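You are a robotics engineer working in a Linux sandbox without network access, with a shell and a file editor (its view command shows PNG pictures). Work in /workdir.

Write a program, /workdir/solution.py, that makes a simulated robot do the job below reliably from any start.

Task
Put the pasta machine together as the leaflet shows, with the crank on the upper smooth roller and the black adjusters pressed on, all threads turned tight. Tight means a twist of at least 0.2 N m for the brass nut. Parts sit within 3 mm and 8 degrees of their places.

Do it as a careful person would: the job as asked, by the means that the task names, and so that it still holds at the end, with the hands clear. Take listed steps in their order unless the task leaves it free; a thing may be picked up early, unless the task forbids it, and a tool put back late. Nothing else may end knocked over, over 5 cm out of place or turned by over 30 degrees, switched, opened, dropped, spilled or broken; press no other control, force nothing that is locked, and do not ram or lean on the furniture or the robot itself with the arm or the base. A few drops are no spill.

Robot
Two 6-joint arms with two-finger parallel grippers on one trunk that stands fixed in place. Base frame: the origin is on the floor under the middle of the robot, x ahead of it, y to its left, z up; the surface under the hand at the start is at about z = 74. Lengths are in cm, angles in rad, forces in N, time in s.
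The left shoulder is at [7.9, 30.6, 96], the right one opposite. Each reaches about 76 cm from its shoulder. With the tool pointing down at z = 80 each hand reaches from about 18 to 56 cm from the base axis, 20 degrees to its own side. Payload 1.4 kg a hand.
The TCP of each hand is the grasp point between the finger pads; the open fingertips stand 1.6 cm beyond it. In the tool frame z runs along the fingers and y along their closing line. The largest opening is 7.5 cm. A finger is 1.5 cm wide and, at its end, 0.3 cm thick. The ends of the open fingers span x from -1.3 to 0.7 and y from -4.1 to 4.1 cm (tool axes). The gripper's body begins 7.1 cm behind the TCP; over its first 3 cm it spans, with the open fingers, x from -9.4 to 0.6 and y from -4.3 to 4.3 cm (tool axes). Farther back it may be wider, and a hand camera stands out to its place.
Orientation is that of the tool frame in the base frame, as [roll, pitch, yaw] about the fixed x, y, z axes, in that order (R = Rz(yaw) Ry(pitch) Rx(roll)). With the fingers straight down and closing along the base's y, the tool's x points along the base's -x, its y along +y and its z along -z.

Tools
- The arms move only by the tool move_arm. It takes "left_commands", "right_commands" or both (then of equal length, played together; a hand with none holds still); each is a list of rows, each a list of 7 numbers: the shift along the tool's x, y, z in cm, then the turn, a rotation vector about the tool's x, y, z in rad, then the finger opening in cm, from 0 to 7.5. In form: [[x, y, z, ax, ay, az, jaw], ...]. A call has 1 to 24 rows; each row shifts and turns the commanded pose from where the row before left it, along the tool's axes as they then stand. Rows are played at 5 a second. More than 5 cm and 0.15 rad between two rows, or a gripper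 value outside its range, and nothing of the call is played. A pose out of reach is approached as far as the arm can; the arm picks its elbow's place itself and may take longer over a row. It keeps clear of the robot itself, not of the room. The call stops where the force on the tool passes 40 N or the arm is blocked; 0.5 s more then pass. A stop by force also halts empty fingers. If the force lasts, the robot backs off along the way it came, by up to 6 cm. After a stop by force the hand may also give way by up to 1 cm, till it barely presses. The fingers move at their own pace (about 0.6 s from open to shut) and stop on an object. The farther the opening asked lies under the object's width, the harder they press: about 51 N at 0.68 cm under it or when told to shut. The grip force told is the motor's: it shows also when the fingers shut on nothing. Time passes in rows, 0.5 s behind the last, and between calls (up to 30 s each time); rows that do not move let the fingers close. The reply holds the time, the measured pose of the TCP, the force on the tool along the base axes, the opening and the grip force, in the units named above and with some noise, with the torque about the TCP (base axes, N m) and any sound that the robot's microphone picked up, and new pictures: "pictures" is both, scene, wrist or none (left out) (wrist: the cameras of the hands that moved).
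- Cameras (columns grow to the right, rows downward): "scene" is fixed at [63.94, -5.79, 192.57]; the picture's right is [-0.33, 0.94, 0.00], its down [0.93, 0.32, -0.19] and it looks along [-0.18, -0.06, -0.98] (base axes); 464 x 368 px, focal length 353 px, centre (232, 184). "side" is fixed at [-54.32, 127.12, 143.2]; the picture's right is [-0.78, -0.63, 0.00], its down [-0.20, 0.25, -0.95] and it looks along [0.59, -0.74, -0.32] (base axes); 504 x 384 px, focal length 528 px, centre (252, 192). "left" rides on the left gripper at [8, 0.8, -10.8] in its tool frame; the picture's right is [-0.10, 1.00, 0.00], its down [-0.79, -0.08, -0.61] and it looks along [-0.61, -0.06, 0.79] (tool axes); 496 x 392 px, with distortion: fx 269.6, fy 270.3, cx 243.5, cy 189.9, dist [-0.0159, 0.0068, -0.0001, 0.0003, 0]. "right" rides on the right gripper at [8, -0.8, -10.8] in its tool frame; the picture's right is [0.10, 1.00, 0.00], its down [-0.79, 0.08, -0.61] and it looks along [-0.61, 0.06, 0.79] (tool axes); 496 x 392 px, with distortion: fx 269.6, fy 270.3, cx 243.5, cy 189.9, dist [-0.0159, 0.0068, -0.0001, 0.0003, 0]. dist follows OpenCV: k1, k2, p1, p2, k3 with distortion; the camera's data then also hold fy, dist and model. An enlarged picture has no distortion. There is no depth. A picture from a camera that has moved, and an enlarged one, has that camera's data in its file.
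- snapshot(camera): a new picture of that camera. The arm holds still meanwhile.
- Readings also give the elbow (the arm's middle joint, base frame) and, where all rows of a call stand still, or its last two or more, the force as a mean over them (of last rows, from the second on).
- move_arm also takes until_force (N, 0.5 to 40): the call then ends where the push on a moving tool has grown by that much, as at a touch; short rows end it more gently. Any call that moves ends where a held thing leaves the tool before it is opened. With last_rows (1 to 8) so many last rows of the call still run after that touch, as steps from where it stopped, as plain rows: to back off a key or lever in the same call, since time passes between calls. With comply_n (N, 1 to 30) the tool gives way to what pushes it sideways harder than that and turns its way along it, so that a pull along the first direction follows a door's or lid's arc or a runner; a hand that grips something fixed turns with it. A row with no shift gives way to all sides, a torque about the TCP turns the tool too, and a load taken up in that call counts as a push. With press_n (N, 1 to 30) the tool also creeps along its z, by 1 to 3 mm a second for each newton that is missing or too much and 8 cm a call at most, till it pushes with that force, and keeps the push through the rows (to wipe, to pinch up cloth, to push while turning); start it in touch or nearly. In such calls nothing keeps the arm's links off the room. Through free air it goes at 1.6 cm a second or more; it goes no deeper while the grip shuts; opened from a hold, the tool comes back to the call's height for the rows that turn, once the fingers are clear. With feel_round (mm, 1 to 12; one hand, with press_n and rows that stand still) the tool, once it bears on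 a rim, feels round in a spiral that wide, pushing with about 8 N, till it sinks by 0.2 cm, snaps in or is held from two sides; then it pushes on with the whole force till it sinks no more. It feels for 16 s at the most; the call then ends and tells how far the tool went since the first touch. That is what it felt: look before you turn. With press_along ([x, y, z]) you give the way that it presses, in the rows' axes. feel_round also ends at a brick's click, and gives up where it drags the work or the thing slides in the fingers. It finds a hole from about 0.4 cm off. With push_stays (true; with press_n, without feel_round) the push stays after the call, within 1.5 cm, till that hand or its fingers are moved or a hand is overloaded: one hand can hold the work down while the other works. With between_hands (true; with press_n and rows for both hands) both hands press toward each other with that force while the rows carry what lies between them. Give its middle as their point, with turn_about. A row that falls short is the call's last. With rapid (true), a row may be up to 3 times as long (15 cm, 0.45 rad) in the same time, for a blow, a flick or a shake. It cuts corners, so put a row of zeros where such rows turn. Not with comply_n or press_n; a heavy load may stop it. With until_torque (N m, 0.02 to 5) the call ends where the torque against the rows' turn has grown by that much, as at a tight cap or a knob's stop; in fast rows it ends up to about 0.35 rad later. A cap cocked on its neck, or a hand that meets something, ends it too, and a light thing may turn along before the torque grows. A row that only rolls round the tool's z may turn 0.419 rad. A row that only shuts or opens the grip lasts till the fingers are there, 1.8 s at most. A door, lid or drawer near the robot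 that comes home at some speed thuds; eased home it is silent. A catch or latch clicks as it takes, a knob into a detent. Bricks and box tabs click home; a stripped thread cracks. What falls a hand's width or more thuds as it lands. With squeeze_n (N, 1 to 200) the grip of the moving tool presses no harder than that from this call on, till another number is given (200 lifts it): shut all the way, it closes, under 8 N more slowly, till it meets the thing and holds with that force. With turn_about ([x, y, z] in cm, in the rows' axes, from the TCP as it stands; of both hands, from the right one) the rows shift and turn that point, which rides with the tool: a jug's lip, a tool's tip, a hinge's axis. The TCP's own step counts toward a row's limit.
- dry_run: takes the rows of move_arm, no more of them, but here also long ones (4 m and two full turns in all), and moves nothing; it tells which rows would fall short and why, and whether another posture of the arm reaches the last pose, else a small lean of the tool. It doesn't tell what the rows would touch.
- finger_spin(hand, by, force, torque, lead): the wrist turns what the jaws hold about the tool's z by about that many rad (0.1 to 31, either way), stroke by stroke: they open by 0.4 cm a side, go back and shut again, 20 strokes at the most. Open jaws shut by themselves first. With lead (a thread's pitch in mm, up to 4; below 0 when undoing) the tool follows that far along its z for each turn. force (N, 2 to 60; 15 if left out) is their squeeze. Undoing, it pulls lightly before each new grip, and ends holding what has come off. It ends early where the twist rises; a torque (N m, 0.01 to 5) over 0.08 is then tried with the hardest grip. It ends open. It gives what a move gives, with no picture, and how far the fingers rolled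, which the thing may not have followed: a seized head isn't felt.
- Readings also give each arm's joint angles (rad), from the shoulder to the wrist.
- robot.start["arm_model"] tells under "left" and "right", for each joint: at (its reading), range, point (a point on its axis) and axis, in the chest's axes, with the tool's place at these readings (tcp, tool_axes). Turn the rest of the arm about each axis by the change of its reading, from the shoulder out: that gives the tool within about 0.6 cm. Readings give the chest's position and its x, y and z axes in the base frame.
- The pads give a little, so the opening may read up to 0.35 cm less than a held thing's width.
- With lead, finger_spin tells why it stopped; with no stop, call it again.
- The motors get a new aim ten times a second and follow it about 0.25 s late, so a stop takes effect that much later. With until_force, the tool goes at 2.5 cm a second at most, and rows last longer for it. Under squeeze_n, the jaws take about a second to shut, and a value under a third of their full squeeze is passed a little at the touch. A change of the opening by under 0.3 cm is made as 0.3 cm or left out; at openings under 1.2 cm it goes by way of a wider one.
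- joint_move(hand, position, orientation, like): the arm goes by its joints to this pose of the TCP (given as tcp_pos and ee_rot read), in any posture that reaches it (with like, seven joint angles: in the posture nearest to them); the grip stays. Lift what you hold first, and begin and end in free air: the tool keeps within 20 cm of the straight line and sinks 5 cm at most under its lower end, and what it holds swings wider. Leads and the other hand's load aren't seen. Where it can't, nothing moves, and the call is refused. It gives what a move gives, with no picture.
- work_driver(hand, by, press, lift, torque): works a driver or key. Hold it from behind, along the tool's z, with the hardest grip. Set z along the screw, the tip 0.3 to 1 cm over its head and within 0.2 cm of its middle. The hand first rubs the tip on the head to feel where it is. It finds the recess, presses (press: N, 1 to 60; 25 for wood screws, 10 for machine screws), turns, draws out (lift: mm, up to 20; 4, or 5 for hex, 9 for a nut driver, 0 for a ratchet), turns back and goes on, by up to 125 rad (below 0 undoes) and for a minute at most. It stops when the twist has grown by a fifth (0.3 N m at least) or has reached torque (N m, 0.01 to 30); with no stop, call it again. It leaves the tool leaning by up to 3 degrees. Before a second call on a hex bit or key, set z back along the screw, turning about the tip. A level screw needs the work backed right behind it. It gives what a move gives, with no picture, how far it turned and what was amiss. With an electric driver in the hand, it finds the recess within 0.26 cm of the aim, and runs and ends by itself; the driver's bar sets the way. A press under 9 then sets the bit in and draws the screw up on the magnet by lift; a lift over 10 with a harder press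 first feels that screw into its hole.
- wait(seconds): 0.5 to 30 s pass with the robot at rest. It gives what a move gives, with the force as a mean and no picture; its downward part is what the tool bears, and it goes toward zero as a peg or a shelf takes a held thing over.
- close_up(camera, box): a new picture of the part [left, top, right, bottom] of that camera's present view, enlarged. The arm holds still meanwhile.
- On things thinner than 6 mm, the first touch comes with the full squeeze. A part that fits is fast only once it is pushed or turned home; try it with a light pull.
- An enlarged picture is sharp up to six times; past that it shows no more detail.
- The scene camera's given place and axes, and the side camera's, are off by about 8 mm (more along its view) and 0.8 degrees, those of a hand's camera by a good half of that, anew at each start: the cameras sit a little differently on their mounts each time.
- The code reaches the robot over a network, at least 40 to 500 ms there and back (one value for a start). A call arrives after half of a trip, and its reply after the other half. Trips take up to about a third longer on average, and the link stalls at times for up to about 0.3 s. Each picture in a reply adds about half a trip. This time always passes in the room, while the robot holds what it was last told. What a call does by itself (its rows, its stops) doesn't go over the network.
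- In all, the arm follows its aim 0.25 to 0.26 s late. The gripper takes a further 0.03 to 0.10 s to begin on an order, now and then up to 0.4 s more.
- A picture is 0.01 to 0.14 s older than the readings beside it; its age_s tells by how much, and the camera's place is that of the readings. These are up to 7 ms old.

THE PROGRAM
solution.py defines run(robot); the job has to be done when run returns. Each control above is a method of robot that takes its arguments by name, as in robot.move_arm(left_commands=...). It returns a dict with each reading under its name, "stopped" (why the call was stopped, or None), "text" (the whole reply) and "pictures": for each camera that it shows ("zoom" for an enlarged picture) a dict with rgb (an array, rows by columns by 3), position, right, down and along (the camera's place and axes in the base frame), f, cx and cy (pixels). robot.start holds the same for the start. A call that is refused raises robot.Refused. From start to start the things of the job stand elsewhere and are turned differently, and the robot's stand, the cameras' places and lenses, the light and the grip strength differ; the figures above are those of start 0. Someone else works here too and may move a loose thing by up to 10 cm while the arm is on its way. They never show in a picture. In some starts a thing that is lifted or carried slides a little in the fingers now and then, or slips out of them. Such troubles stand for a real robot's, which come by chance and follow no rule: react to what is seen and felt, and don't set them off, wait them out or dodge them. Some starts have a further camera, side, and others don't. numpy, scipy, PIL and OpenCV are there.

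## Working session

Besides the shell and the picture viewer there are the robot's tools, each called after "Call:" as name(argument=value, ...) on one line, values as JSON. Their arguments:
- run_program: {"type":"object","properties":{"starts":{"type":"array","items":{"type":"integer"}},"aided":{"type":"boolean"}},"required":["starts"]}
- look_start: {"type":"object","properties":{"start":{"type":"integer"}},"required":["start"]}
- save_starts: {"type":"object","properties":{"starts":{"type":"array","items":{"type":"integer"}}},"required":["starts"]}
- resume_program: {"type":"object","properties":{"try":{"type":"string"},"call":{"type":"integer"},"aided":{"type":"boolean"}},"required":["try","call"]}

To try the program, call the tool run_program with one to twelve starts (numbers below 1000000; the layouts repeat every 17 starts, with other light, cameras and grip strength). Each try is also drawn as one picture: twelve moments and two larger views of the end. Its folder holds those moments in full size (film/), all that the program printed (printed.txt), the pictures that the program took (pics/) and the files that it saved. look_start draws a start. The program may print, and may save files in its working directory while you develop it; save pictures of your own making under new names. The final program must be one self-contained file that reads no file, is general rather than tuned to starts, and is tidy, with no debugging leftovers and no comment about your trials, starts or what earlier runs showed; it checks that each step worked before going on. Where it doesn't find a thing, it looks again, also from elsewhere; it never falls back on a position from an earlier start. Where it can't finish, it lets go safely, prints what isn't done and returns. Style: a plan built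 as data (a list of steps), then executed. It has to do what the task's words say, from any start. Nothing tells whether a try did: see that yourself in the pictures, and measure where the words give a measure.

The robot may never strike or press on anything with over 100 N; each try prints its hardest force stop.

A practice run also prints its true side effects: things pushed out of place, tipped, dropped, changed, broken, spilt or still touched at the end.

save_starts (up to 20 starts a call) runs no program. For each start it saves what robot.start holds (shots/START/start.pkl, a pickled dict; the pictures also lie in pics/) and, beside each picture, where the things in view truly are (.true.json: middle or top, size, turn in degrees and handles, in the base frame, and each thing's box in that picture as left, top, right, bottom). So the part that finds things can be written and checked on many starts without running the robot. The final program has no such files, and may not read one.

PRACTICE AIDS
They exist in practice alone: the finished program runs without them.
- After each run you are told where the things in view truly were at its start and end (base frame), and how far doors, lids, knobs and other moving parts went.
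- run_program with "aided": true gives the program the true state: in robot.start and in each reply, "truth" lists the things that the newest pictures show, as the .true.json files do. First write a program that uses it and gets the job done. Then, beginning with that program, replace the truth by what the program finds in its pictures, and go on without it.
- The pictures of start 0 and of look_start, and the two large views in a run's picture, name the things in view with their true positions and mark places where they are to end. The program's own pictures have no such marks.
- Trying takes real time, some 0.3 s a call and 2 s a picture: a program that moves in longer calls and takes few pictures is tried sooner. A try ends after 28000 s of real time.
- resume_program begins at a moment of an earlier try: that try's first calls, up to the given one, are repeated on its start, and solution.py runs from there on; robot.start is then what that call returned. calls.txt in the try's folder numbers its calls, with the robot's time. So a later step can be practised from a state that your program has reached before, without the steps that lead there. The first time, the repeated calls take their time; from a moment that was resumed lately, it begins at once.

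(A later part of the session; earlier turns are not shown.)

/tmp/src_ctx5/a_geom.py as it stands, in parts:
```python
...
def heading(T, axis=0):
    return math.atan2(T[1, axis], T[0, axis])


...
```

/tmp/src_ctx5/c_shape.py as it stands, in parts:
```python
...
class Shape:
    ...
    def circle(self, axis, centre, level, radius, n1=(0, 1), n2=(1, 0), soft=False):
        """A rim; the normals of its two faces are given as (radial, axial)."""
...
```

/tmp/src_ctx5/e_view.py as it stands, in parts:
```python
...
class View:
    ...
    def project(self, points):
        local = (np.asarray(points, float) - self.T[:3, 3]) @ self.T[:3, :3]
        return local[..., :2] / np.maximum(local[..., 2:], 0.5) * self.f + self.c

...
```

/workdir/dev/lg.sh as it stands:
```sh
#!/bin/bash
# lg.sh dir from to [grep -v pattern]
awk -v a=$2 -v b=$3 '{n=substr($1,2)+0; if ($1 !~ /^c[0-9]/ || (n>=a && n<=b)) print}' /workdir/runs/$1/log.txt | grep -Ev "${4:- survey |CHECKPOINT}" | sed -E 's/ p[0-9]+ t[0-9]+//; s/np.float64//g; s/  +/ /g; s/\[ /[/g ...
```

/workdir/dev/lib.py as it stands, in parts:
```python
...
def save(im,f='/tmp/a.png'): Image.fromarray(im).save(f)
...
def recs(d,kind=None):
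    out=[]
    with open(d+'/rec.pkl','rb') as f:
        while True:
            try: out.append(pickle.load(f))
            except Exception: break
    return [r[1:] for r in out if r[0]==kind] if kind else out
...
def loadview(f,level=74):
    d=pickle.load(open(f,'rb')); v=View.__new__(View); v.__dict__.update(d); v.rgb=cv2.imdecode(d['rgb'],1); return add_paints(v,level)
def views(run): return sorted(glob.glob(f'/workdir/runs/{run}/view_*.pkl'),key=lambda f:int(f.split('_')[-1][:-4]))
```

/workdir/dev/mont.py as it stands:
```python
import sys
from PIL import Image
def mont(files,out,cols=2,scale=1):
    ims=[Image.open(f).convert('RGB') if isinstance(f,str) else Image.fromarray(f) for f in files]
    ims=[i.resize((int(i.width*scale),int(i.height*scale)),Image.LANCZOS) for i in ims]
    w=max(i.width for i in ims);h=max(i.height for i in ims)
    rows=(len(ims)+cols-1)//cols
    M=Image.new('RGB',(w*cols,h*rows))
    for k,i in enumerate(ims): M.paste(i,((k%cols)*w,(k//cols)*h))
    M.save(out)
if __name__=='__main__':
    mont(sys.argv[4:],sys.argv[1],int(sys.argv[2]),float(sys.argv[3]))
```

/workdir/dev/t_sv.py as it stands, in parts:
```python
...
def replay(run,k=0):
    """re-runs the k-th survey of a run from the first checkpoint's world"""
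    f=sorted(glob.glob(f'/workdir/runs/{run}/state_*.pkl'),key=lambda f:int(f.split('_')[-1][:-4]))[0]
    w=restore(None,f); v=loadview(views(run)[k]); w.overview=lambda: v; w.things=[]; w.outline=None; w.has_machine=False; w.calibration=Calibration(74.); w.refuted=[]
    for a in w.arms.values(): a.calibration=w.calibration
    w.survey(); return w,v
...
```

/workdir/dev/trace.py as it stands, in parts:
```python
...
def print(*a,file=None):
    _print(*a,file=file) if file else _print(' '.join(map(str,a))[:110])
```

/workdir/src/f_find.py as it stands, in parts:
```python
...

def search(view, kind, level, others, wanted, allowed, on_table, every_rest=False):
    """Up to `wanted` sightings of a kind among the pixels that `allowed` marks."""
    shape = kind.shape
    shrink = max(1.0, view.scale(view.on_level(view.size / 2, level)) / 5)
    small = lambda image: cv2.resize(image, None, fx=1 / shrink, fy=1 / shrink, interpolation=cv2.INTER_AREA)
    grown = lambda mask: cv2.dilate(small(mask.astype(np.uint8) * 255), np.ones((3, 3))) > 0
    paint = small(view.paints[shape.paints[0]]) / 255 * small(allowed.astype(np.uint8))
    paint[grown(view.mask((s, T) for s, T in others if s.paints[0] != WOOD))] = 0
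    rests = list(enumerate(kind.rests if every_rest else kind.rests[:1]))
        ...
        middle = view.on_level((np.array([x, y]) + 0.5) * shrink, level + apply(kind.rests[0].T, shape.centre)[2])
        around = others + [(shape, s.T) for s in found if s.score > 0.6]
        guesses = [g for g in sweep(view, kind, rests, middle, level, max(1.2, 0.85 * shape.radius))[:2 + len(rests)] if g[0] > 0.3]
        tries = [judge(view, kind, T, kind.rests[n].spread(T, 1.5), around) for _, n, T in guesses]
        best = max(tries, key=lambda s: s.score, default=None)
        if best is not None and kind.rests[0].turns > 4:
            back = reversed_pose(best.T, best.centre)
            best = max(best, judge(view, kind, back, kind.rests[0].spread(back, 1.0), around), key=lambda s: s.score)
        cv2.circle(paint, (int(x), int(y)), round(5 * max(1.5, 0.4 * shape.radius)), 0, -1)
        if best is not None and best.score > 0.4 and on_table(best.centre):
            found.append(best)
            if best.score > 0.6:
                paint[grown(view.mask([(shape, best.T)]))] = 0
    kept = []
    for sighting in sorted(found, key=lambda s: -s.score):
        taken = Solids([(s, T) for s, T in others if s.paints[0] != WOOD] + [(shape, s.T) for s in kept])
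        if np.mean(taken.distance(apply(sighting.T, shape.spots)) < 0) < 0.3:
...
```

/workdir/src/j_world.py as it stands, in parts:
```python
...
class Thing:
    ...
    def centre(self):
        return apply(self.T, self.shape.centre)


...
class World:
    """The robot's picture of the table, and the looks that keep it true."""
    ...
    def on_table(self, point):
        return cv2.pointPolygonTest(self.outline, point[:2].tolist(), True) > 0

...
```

View /tmp/m.png

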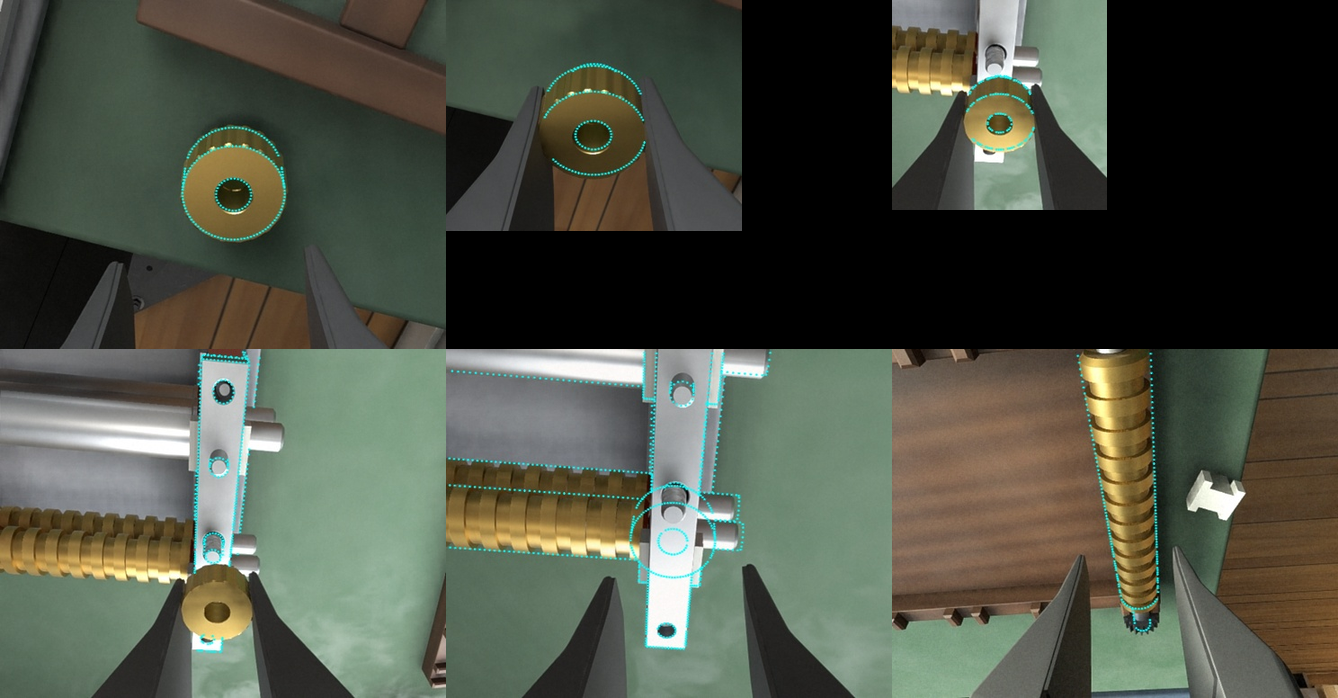

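```bash
cd /workdir; dev/lg.sh 039_start46 259 267 "survey|CHECK" | cut -c1-130 | head -20;  dev/lg.sh 039_start46 303 308 "sight|survey|CHECK" | cut -c1-130; dev/lg.sh 039_start46 328 345 "sight|survey|CHECK" | cut -c1-130; cd runs/039_start46/ov; python3 ../../../dev/mont.py /tmp/m.png 4 0.9 0272_machine.jpg 0272_held.jpg 0303_machine.jpg  0331_held.jpg
```

```text
c261 sight left support .73 seen 300 strain .3 [.02 .01 0.] [-.02 -.04 -.06]
c261 held ribbed roller support .92 seen 177 [-.01 .02 .03] [-.17 -0. -.04] width 2.53
c261 approach room [2.25 2.95] [.89 .89] [-0. .28 7.22] [.48 -.01 0.]
c262 move [6.6 4.9] [0. 0. 0.] .0 -> [-.09 -.23 6.18] [-.71 .3 -.19] [-3.5, -.1, 6.3]
c263 sight left support .70 seen 220 strain .9 [-.01 -.01 -.02] [.06 .09 -.02]
c263 held ribbed roller support .82 seen 167 [.05 .02 .02] [.15 -.54 .36] width 2.53
c263 in touch [.14 -.23 6.25] [-.63 .73 -.68]
c264 move 7.300000000000001 [-.09 .15 0.] .0 -> [.22 .27 7.32] [.23 -.06 .05] [.3, -.1, -4.4]
c265 move [6.6 4.9] [-.09 .15 0.] .0 -> [-.15 -.05 5.84] [-.85 .4 .5] [-.8, 2.0, 1.0]
c266 sight left support .70 seen 246 strain .3 [-0. -.01 -.02] [.03 .04 .02]
c266 held ribbed roller support .79 seen 176 [-.08 -.02 .03] [.33 -.65 .81] width 2.53
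c266 in touch [-.22 -.03 5.83] [-.83 .86 -.46]
c267 move 7.300000000000001 [.05 .17 0.] .0 -> [.06 .02 7.23] [.19 -.27 .22] [.2, -.1, -4.3]
c303 held ribbed roller support .63 seen 144 [-.01 .04 .06] [.21 .24 2.1] width 2.54
c303 approach room [.71 2.95] [.76 .55] [-.03 -.26 7.54] [-.36 -.24 -2.]
c304 move [6.6 4.9] [0. 0. 0.] .0 -> [-.18 -.37 5.5] [-1.17 .81 .06] [.5, -.1, -.2]
c305 move 1.9977789906136376 [-.09 -.18 0.] .0 -> [-.24 -.3 4.46] [-1.33 .91 .03] [-1.6, 1.9, 11.0]
c306 move .9632889957890427 [-.09 -.18 0.] .0 -> [-.12 -.36 4.45] [-1.36 .81 .12] [-3.7, 2.3, 15.3]
c307 move 1.9632889957890427 [-.06 -.18 0.] .0 -> [-.19 -.3 4.44] [-1.33 .77 -.08] [-2.0, 2.8, 10.3]
c328 held ribbed roller support .63 seen 132 [-.05 .01 -.01] [.17 -4.6 1.36] width 2.54
c331 held ribbed roller support .58 seen 135 [-.02 -.01 -.04] [-.1 -.33 -1.04] width 2.54
c331 held ribbed roller support .82 seen 157 [-.25 -.04 .23] [.26 -8.68 -2.95] width 2.54
c331 approach room [.07 2.95] [.32 .11] [.36 .51 7.42] [1.26 6.77 5.11]
c332 move 7.500000000000001 [0. 0. 0.] .0 -> [-.34 -.37 7.34] [-.76 .47 -.48] [-2.0, 1.6, -3.7]
c333 held ribbed roller support .83 seen 141 [-0. 0. .02] [-.02 -.1 .01] width 2.54
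c334 move [6.6 4.9] [0. 0. 0.] .0 -> [-.15 -.17 5.6] [-.69 .44 -.67] [.0, -1.8, 2.2]
c335 held ribbed roller support .62 seen 153 [.01 .01 -.08] [-.01 -1. .31] width 2.54
c335 in touch [-.12 -.17 5.68] [-.64 1.45 -.81]
c336 move 7.300000000000001 [.08 .11 0.] .0 -> [.1 -.14 7.06] [-.63 .45 -.32] [-1.4, 3.3, -4.0]
c337 move [6.6 4.9] [.08 .11 0.] .0 -> [.06 -.16 4.83] [-.64 -.07 -.62] [2.1, .8, -.1]
c338 move 1.3342461261224834 [.03 -.08 0.] .0 -> [.05 -.11 1.27] [-.2 -.17 -.59] [.0, -.3, -.3]
c339 move .3 [.03 -.08 0.] .0 -> [-.01 -.12 .56] [-.18 -.21 -.2] [-1.3, -1.0, -.1]
c340 move -1.2 [-0. -.06 0.] .0 -> [-.1 -.17 .48] [-.31 .09 -.04] [-.7, .2, 11.9]
c344 measure ribbed roller support .73 seen 166 [-.01 -.02 .09] [0. .14 .16]
c344 STEP fit the upper smooth roller
```

View /tmp/m.png

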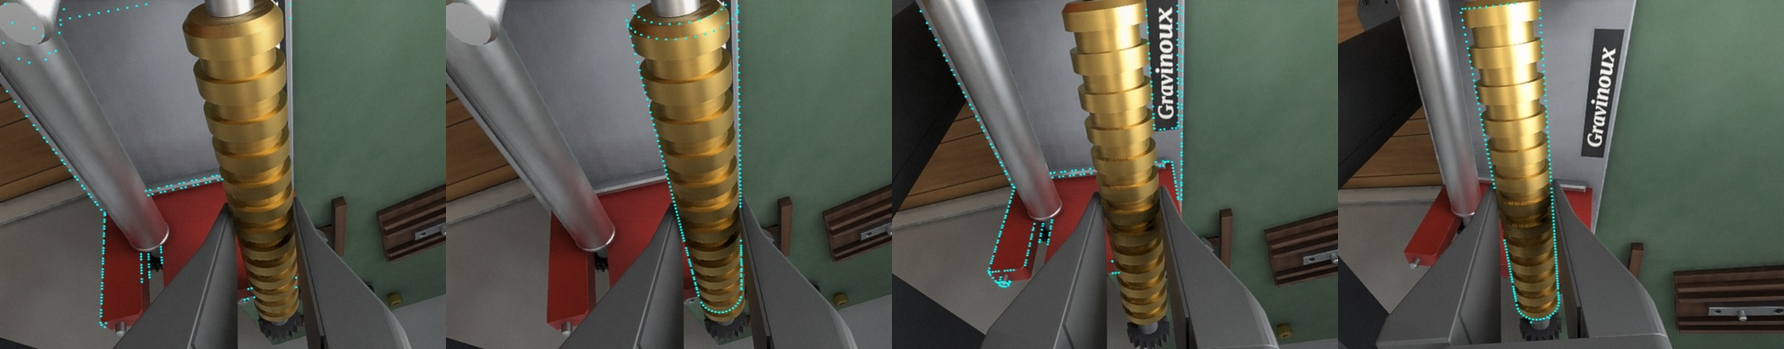

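```bash
cd /workdir; dev/lg.sh 039_start47 131 262 "CHECK|move|touch|survey (gear|rib|smoo|top|cra|sli|bra|adj|rol|bar|frame)" | cut -c1-170 | grep -v "sight None" | sed -n 1,200p | awk 'NR<=3 || NR>=12' | head -60
```

```text
c131 TROUBLE the side frame slipped out of the fingers 
c147 survey side frame [([40.8, 19.4, 79.8], 90, (.84)), ([64.7, -21.8, 79.7], 109, (.78))]
c147 STEP fit the side frame at the guard end
c163 sight left support .49 seen 347 strain 1.2 [-.01 -0. -.03] [.05 .08 -.03]
c163 held side frame support .80 seen 281 [-.05 0. .23] [-.08 .07 .05] width 1.38
c166 sight left support .45 seen 312 strain .1 [-0. .01 -0.] [.02 0. 0.]
c166 sight left support .86 seen 329 strain 3.6 [-.63 .24 .12] [-.18 -.02 .16]
c166 held side frame support .81 seen 281 [-.06 -.02 .17] [.02 .01 -.04] width 1.38
c177 measure side frame support .82 seen 285 [0. .01 -.09] [.06 .59 -.26]
c177 STEP fit the side frame at the crank end
c180 thing side frame score .83 [.58 .23 -.29] turn 1.6 [65.31 -21.54 79.41]
c180 pick right side frame off .72 1.6 room 2.46 margin .29
c188 held side frame support .78 seen 186 [-.15 -.07 -.12] [-.12 .18 .04] width 1.36
c189 TEXT ['right hand out of reach, approached as far as the arm can: row 1 (row 1: the arm is stretched; short by 1.1 cm and .017 rad)'] None
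c190 sight right support .00 seen 0 strain .0 [0. 0. -0.] [0. 0. 0.]
c190 sight right support .00 seen 0 strain .0 [0. -0. 0.] [0. 0. 0.]
c191 sight right support .00 seen 0 strain .0 [0. -0. 0.] [0. 0. 0.]
c191 sight right support .00 seen 0 strain .0 [0. 0. 0.] [0. 0. 0.]
c191 TROUBLE the machine is not where it was 
c194 TEXT ['right hand out of reach, approached as far as the arm can: row 1 (row 1: the arm is stretched; short by 4.3 cm and .052 rad)'] None
c207 survey side frame []
c207 STEP fit the side frame at the crank end
c208 held side frame support .79 seen 185 [0. -.02 0.] [-.32 -.18 .25] width 1.33
c210 TEXT ['right hand out of reach, approached as far as the arm can: row 3 (row 3: the arm is stretched; short by 2.5 cm and .052 rad)'] None
c211 held side frame support .76 seen 185 [0. -.01 -.01] [-0. -.02 .03] width 1.33
c212 TEXT ['right hand out of reach, approached as far as the arm can: row 5 (row 5: the arm is stretched; short by 4.6 cm and .07 rad)'] None
c214 TEXT ['right hand out of reach, approached as far as the arm can: row 4 (row 4: the arm is stretched; short by 1.2 cm and .017 rad)'] None
c218 put side frame [6.37 18.96 2.14]
c221 TEXT ['right hand out of reach, approached as far as the arm can: row 3 (row 3: the arm is stretched; short by 4.5 cm and .087 rad)'] None
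c222 TEXT ['right hand out of reach, approached as far as the arm can: row 1 (row 1: the arm is stretched; short by 2.3 cm and .035 rad)'] None
c223 thing side frame score -.00 [0. 0. 0.] turn .0 [64.99 -21.35 79.4]
c223 TROUBLE the side frame is not where it was 
c226 TEXT ['right hand out of reach, approached as far as the arm can: row 5 (row 5: the arm is stretched; short by 3.5 cm and .07 rad)'] None
c239 survey side frame [([65.3, -2.2, 79.7], 125, (.61))]
c239 STEP fit the side frame at the crank end
c241 TEXT ['right hand out of reach, approached as far as the arm can: row 1 (row 1: the arm is stretched; short by 3.9 cm and .07 rad)'] None
c243 thing side frame score -.00 [0. 0. 0.] turn .0 [65.29 -2.21 79.71]
c243 TROUBLE the side frame is not where it was 
c246 TEXT ['right hand out of reach, approached as far as the arm can: row 2 (row 2: the arm is stretched; short by 4.7 cm and .087 rad)'] None
c259 survey side frame []
c259 STEP fit the side frame at the crank end
c259 TROUBLE no side frame is in sight 
c261 TEXT ['stopped in row 6 (right hand): the force on the tool passed its limit at 40 N (the readings are from after the stop); the commanded pose is now the measured o
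c261 stopped right stopped in row 6 (right hand): the force on the tool passed its limit at 40 N (the readings are from after the stop); the commanded pose is now the mea
```

```bash
cd /workdir/dev; python3 - <<'EOF'
from lib import *
for run in ('039_start47',):
    fr=recs(f'/workdir/runs/{run}','friction')
    R=[r for r in fr if r[0]=='right']
    for r in R[-26:-6]: print((r[1]).round(2),((r[4]-r[5])*1000).round().astype(int),r[8])
EOF
```

```text
[-0.09  0.74  1.64 -0.15  1.24 -0.27] [  4 -11   0   3   0  -2] 24
[-0.06  0.83  1.5  -0.12  1.26 -0.26] [ 2  8  4 -6  0 -2] 6
[-0.06  0.83  1.5  -0.13  1.26 -0.26] [ 0  3  3 -4  1 -1] 1
[-0.04  0.92  1.4  -0.12  1.28 -0.25] [ 0 -2 -3  6 -1 -1] 5
[-0.04  0.86  1.37 -0.04  1.27 -0.25] [0 6 4 3 0 1] 6
[1.1  1.13 0.81 0.64 2.44 0.82] [  8  21 -18  10  -7   1] 28
[1.12 1.17 0.83 0.6  2.43 0.82] [  1  -8  11 -18  -5   2] 5
[-0.21 -0.27  1.97  1.36  1.56 -0.05] [ -6   4 -11   1   7  -1] 22
[ 1.41 -0.37  2.05  1.4   1.59 -0.09] [ 28 -11 -17   8 -17  33] 16
[-0.21 -0.25  1.94  1.35  1.59 -0.02] [ -4 -17  17  17 -15 -30] 16
[ 0.08  0.93  0.97  0.7   1.44 -0.24] [ 12 -19  62 -50  -7  14] 15
[ 0.11  1.06  0.79  0.71  1.48 -0.23] [  8 -22  84 -29  -6  17] 6
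[ 0.11  1.05  0.79  0.7   1.47 -0.23] [  1 -18  81 -18  -7  10] 4
[ 0.11  1.05  0.81  0.69  1.47 -0.22] [  4 -15  62  -5  -2   5] 5
[ 0.11  1.14  0.64  0.75  1.47 -0.21] [  4 -14 125 -51  -1  -1] 6
[ 0.12  1.13  0.68  0.72  1.47 -0.21] [ -1  -5  89 -21  -2   2] 6
[ 0.12  1.22  0.33  0.93  1.47 -0.21] [  3 -71 207 -87  -1   1] 6
[ 0.12  1.21  0.33  0.92  1.48 -0.21] [ 499 -813 1079  -76  505  733] 13
[ 0.12  1.2   0.32  0.94  1.47 -0.21] [ -735 -1121  1381   431   102   162] 18
[ 0.31  1.21  0.34  0.8   1.48 -0.26] [-532 -444  935 -320  -32   38] 10
```

```bash
cd /workdir; dev/lg.sh 039_start42 590 712 "CHECK|move|touch|sight|survey (gear|rib|smoo|top|cra|sli|side|adj|rol|bar|frame)" | cut -c1-170; grep "survey side frame" runs/039_start42/log.txt | head -3 | cut -c1-150;  dev/lg.sh 039_start42 196 262 "CHECK|move|touch|sight|survey (gear|rib|top|cra|sli|side|adj|bar|bra|frame)" | cut -c1-170 | grep -v "held\|measure"; dev/lg.sh 039_start42 470 558 "CHECK|sight|held" | cut -c1-120 | sed -n '1,14p;60,66p'
```

```text
c594 measure top bar support .91 seen 252 [.01 -.01 -.05] [-.07 .18 -.21]
c594 STEP fit the brass nut at the guard end
c596 thing brass nut score .78 [-.25 -.65 -.19] turn 2.3 [61.92 -4.88 74.72]
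c596 pick right brass nut off .72 2.3 room .44 margin .62
c604 held brass nut support .72 seen 167 [-.22 .09 -.22] [-.71 -.57 .04] width 2.34
c607 held brass nut support .71 seen 167 [-0. .01 -.01] [-.03 -.44 -.03] width 2.34
c609 put brass nut [.44 .34 .36]
c616 thing brass nut score .91 [.47 .38 .01] turn 1.4 [31.4 23.21 74.94]
c616 pick left brass nut off .63 1.4 room .54 margin .84
c622 TEXT ['stopped in row 7 (left hand): the held thing left the tool; the commanded pose is now the measured one'] None
c622 stopped left stopped in row 7 (left hand): the held thing left the tool; the commanded pose is now the measured one
c623 TROUBLE the brass nut slipped out of the fingers 
c641 survey brass nut [([37.2, -28.6, 74.9], 0, (.94)), ([32.3, 21.1, 74.9], 0, (.46))]
c641 STEP fit the brass nut at the guard end
c644 thing brass nut score .43 [-.01 .03 .01] turn .1 [32.3 21.18 74.93]
c644 TROUBLE the brass nut is not where it was 
c661 survey brass nut [([37.2, -28.6, 74.9], 0, (.94))]
c661 STEP fit the brass nut at the guard end
c664 thing brass nut score .93 [-.23 -.23 -.01] turn .1 [36.92 -28.86 74.9]
c664 pick right brass nut off .33 .1 room .53 margin .93
c673 TROUBLE the fingers missed the brass nut 
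c690 survey brass nut [([37.0, -28.0, 74.9], 0, (.55))]
c690 STEP fit the brass nut at the guard end
c693 thing brass nut score .45 [-.07 -.2 -.01] turn .0 [36.94 -28.17 74.9]
c693 TROUBLE the brass nut is not where it was 
c710 survey brass nut []
c710 STEP fit the brass nut at the guard end
c19 p15 t9 survey side frame [([59.4, -25.3, 79.7], 103, np.float64(0.92))]
c82 p43 t122 survey side frame [([58.2, -25.6, 79.7], 102, np.float64(0.92))]
c145 p65 t226 survey side frame [([53.8, -12.5, 79.7], 122, np.float64(0.92))]
c198 survey smooth roller [([35.3, 37.0, 75.9], -91, (.85)), ([54.9, 38.9, 75.8], 98, (.73))]
c198 survey roller rack [([38.4, 37.4, 75.4], 89, (.83))]
c198 STEP fit the lower smooth roller
c201 thing smooth roller score .92 [-.21 -.1 .55] turn .2 [35.05 36.87 76.47]
c201 pick left smooth roller off .60 .2 room 1.03 margin .25
c211 approach room [.51 2.95] [.89 .69] [.78 -.07 7.99] [.7 -.14 -.61]
c221 STEP fit the lower ribbed roller
c223 thing ribbed roller score .78 [-.19 .22 .64] turn .9 [28.66 37.28 76.74]
c223 pick left ribbed roller off .71 .9 room 1.38 margin .32
c230 approach room [.56 2.95] [.91 .98] [-.04 .03 7.58] [.11 -.13 -.04]
c238 STEP fit the upper smooth roller
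c241 thing smooth roller score .82 [.34 .45 -1.45] turn .1 [55.26 39.3 74.34]
c241 pick left smooth roller off 1.56 .1 room -.78 margin .61
c243 thing smooth roller score .78 [-.05 -.09 -.27] turn .2 [55.21 39.21 74.07]
c243 pick left smooth roller off .29 .2 room -.20 margin .45
c243 TROUBLE no hand can get at the smooth roller 
c261 survey smooth roller [([54.9, 38.8, 75.8], 98, (.73))]
c261 survey roller rack [([38.5, 37.4, 75.4], 89, (.76))]
c261 STEP fit the upper smooth roller
c473 approach room [-.1 .24] [.57 .49] [-.09 -.11 3.54] [-.04 -.39 .44]
c474 move [2.7 1.] [0. 0. 0.] .0 -> [.5 -.08 2.45] [.18 -.27 -.46] [.4, -.4, 12.4]
c475 in touch [.51 -.04 2.43] [.29 -.27 -.54]
c476 move 3.4 [-.33 .03 0.] .0 -> [-.33 .23 3.6] [.37 .05 -.59] [-2.3, -2.5, -1.0]
c477 move [2.7 1.] [-.33 .03 0.] .0 -> [-.21 .01 2.42] [.35 -.09 .3] [.2, .5, 12.2]
c478 in touch [-.18 .02 2.41] [.44 -.14 .22]
c479 move 3.4 [-.21 .01 0.] .0 -> [.07 -.28 2.86] [-.4 -.67 -.23] [-.8, -.5, -1.3]
c480 move [2.7 1.] [-.21 .01 0.] .0 -> [.05 -.08 1.18] [.01 -.07 -.34] [-.6, .6, .2]
c481 move [.9 -.8] [0. 0. 0.] .0 -> [.09 .05 1.1] [.5 .36 .21] [.2, .3, 14.1]
c482 in touch [.08 .02 1.12] [.34 .29 .21]
c483 move 1.35 [0. 0. 0.] -.0 -> [.18 -.16 1.33] [-.04 -.1 .12] [-1.7, -2.2, -.7]
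c484 move [.9 -.8] [0. 0. 0.] -.0 -> [.09 .01 1.11] [.46 .17 -.01] [-.4, .5, 15.0]
c485 in touch [.08 -0. 1.13] [.35 .11 .03]
c486 move 1.35 [0. 0. 0.] .0 -> [.11 -.08 1.38] [-.12 .03 -.15] [-1.7, -1.9, -1.3]
c532 move [.9 -.8] [0. 0. 0.] 2.7 -> [.16 .09 1.13] [.51 .37 2.53] [-.1, .8, 14.0]
c533 in touch [.14 .07 1.14] [.45 .42 2.52]
c534 move 1.35 [0. 0. 0.] -2.3 -> [.22 -.1 1.16] [.39 -.17 -1.95] [-3.0, -1.5, -1.3]
c535 move [.9 -.8] [0. 0. 0.] -2.3 -> [.2 .07 1.16] [.58 .32 -2.26] [.5, -.5, 13.8]
c536 move 1.35 [0. 0. 0.] .6 -> [.14 -.16 1.4] [-.19 -.17 .66] [-3.3, -2.2, -2.1]
c537 move [.9 -.8] [0. 0. 0.] .6 -> [.23 .07 1.12] [.19 -.15 .51] [-1.0, .7, 14.1]
c538 move 1.35 [0. 0. 0.] 1.5 -> [.14 -.14 1.28] [-.3 -.27 1.58] [-2.1, -2.3, -.4]
```

```bash
cd /workdir; dev/lg.sh 039_start42 460 473 "CHECK|move|touch" | cut -c1-130; dev/lg.sh 039_start42 574 594 "CHECK|sight|survey" | cut -c1-120 | head -24; cd runs/039_start42/ov; python3 ../../../dev/mont.py /tmp/m.png 4 0.9 0485_machine.jpg 0485_held.jpg 0644_brass_nut.jpg 0693_brass_nut.jpg
```

```text
c460 measure top bar support .90 seen 266 [-.01 -0. -.04] [-.24 -.12 .1]
c460 STEP fit the top bar at the crank end
c463 thing top bar score .88 [-.64 .14 .9] turn 2.6 [30.08 -19.07 76.53]
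c463 pick right top bar off 1.11 2.6 room .95 margin .70
c471 held top bar support .94 seen 259 [.03 .14 .13] [-.11 -.75 -.44] width 1.51
c473 sight right support .77 seen 162 strain 2.4 [.08 .01 0.] [-.02 -.14 -.09]
c473 held top bar support .92 seen 258 [-.02 0. .03] [.02 -.18 -.03] width 1.51
c473 approach room [-.1 .24] [.57 .49] [-.09 -.11 3.54] [-.04 -.39 .44]
c575 STEP fit the top bar at the crank end
c576 held top bar support .85 seen 253 [.05 0. -.05] [-.08 .39 .02] width 1.51
c579 held top bar support .90 seen 252 [-.04 -.01 .03] [.02 -.24 .05] width 1.51
c579 approach room [-.1 .24] [.59 .51] [.79 .21 3.39] [1.04 -1.37 -.17]
c580 move 3.5999999999999996 [0. 0. 0.] .0 -> [.41 .15 3.12] [.51 -1.22 -.26] [-2.0, -1.7, -.9]
c581 held top bar support .92 seen 252 [-.02 0. .04] [.03 -.23 .06] width 1.51
c582 move [2.7 1.] [0. 0. 0.] .0 -> [.76 .01 2.55] [.19 -1.43 -.14] [.6, -1.3, 14.9]
c583 held top bar support .89 seen 254 [.06 -.01 -.07] [.03 -.3 -.03] width 1.51
c583 in touch [.82 -0. 2.47] [.3 -1.6 -.12]
c584 move 3.4 [-.54 0. 0.] .0 -> [-.4 .25 3.44] [.48 -.81 .06] [-2.9, -1.9, -1.6]
c585 move [2.7 1.] [-.54 0. 0.] .0 -> [-.15 -.02 2.35] [.1 -.38 -.25] [-.4, .5, 12.5]
c586 held top bar support .95 seen 254 [-.01 -.01 0.] [.07 .36 -.08] width 1.51
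c586 in touch [-.3 -.23 2.4] [-.39 -.47 .11]
c587 move 3.4 [-.34 .15 0.] .0 -> [-.22 .5 3.59] [.3 -.09 .13] [-.6, -.6, -2.1]
c588 move [2.7 1.] [-.34 .15 0.] .0 -> [-.06 -.17 .71] [-.55 -.47 -.09] [-.2, -.1, .3]
c589 move [-.8] [0. 0. 0.] .0 -> [.1 -.15 -.12] [-.53 -.25 -.15] [-1.5, 1.2, 8.6]
c590 move -1.2 [.05 -.08 0.] .0 -> [.06 -.15 -.13] [-.46 -.17 -.22] [.4, .5, 12.9]
c594 measure top bar support .91 seen 252 [.01 -.01 -.05] [-.07 .18 -.21]
c594 STEP fit the brass nut at the guard end
```

View /tmp/m.png

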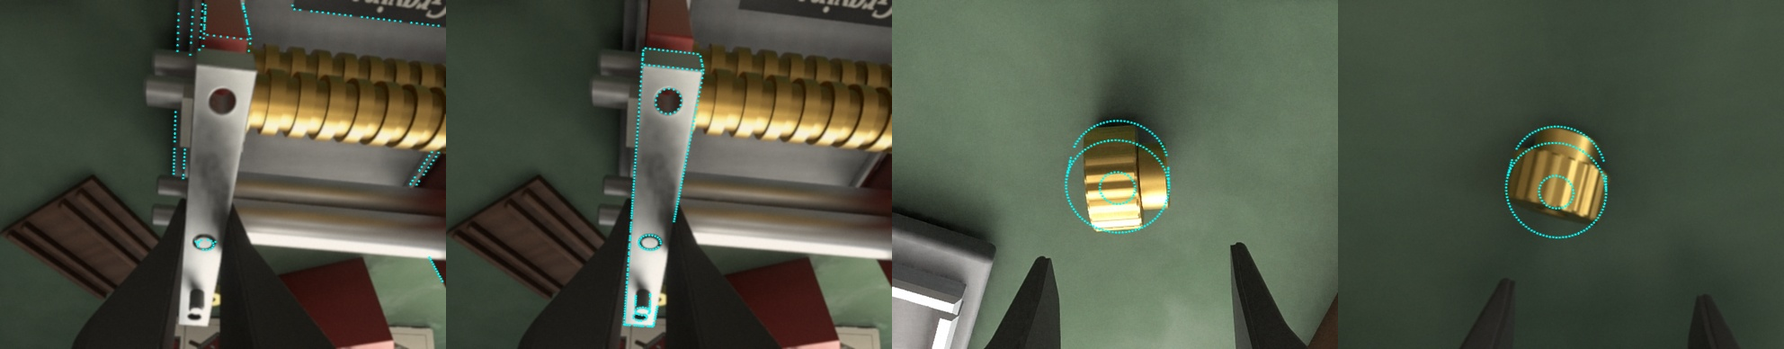

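```bash
cd /workdir; grep -E "survey slide" runs/039_start45/log.txt | tail -4 | cut -c1-200; cd dev; python3 - <<'EOF'
from lib import *
ims=[]
for run,k,p in (('039_start45',0,(29.4,27.7,75)),('039_start45',-1,(29.4,27.7,75)),('039_start45',-1,(77,-23.6,75)),('039_start42',0,(58,-21,79))):
    v=loadview(views(run)[k]); c=v.project(np.array(p,float)).astype(int); im=np.pad(v.rgb,((200,200),(200,200),(0,0)))[c[1]+50:c[1]+350,c[0]+50:c[0]+350]; ims.append(im)
save(np.hstack(ims),'/tmp/m.png')
EOF
```

```text
c368 p117 t766 survey slide block [([77.1, -23.5, 74.6], 175, np.float64(0.49))]
c385 p131 t784 survey slide block [([77.1, -23.5, 74.6], 175, np.float64(0.49))]
c402 p145 t800 survey slide block [([77.1, -23.5, 74.6], 175, np.float64(0.49))]
c419 p159 t818 survey slide block [([77.1, -23.5, 74.6], 175, np.float64(0.49))]
```

View /tmp/m.png

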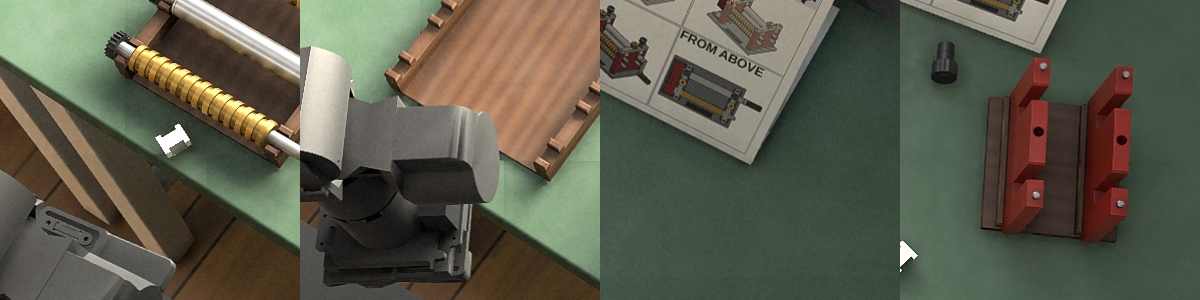

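```bash
cd /workdir/dev; cat > t_d.py <<'EOF'
import sys; args=sys.argv[1:]; sys.argv=sys.argv[:1]
exec(open('t_sv.py').read())
import lib; lib.trace=lambda *a: None
s=open('/workdir/src/f_find.py').read()
s=s[s.index('def search('):].replace("        cv2.circle(paint,","        if kind is %s: print(every_rest,middle.round(1),'dens %%.2f'%%density[y,x],[round(float(g[0]),2) for g in guesses],[(t.centre.round(1).tolist(),round(heading(t.T)/DEG),round(float(t.score),2)) for t in tries],on_table(middle))\n        cv2.circle(paint,"%args[1])
exec(s,lib.__dict__)
_tt=World.table_top
def tt(s,v):
    a=_tt(s,v); im=v.rgb.copy(); im[~a]//=3; save(cv2.resize(im,None,fx=.3,fy=.3,interpolation=cv2.INTER_AREA),'/tmp/allowed_%s.png'%args[0][-2:]); return a
World.table_top=tt
w,v=replay(args[0],int(args[2]) if len(args)>2 else 0)
EOF
python3 t_d.py 039_start45 BLOCK | head -12; python3 t_d.py 039_start42 FRAME | head; python3 mont.py /tmp/m.png 2 1 /tmp/allowed_45.png /tmp/allowed_42.png
```

```text
False [ 46.5 -22.   75. ] dens 0.82 [0.6] [([46.2, -22.0, 75.0], 93, 0.87)] True
False [32.1  1.2 75. ] dens 0.78 [0.48] [([31.7, 1.3, 75.0], 121, 0.84)] True
False [28.3 27.2 75. ] dens 0.78 [0.61] [([28.2, 26.8, 75.0], 158, 0.82)] False
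False [38.2 10.7 75. ] dens 0.76 [0.47] [([38.1, 10.4, 75.0], 131, 0.78)] True
False [ 60.4 -25.1  79.8] dens 0.99 [0.83] [([59.4, -25.3, 79.7], 103, 0.92)] True
False [ 58.3 -18.5  79.8] dens 0.97 [0.82] [([59.4, -25.3, 79.7], 103, 0.18)] True
False [ 52.6 -19.5  79.8] dens 0.94 [0.84] [([59.4, -25.3, 79.7], 103, 0.18)] True
False [ 63.1 -17.5  79.8] dens 0.84 [0.79] [([59.4, -25.3, 79.7], 103, 0.18)] True
```

View /tmp/m.png

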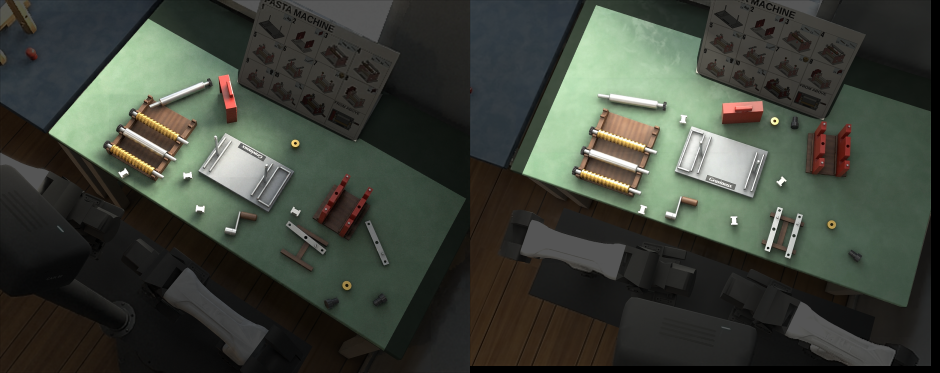

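```bash
cd /workdir; wc -l src/*.py; wc -c src/*.py | tail -1; ls dev | head -80; ls runs | tail -10
```

```text
    85 src/a_geom.py
    86 src/b_kin.py
   177 src/c_shape.py
   114 src/d_parts.py
   293 src/e_view.py
   169 src/f_find.py
    81 src/g_kinds.py
   110 src/h_calib.py
   251 src/i_arm.py
   314 src/j_world.py
   191 src/k_motion.py
   182 src/l_plan.py
   128 src/m_handle.py
   302 src/m_seat.py
   107 src/m_thread.py
    73 src/m_tpress.py
   122 src/n_job.py
    88 src/o_run.py
  2873 total
148275 total
build.py
data
ed.py
lg.sh
lib.py
log.sh
mont.py
rig.py
t_d.py
t_dbg.py
t_plan.py
t_show.py
t_survey.py
t_sv.py
trace.py
038_start39
038_start40
038_start41
039_start42
039_start45
039_start46
039_start47
039_start48
039_start51
040_start48
```

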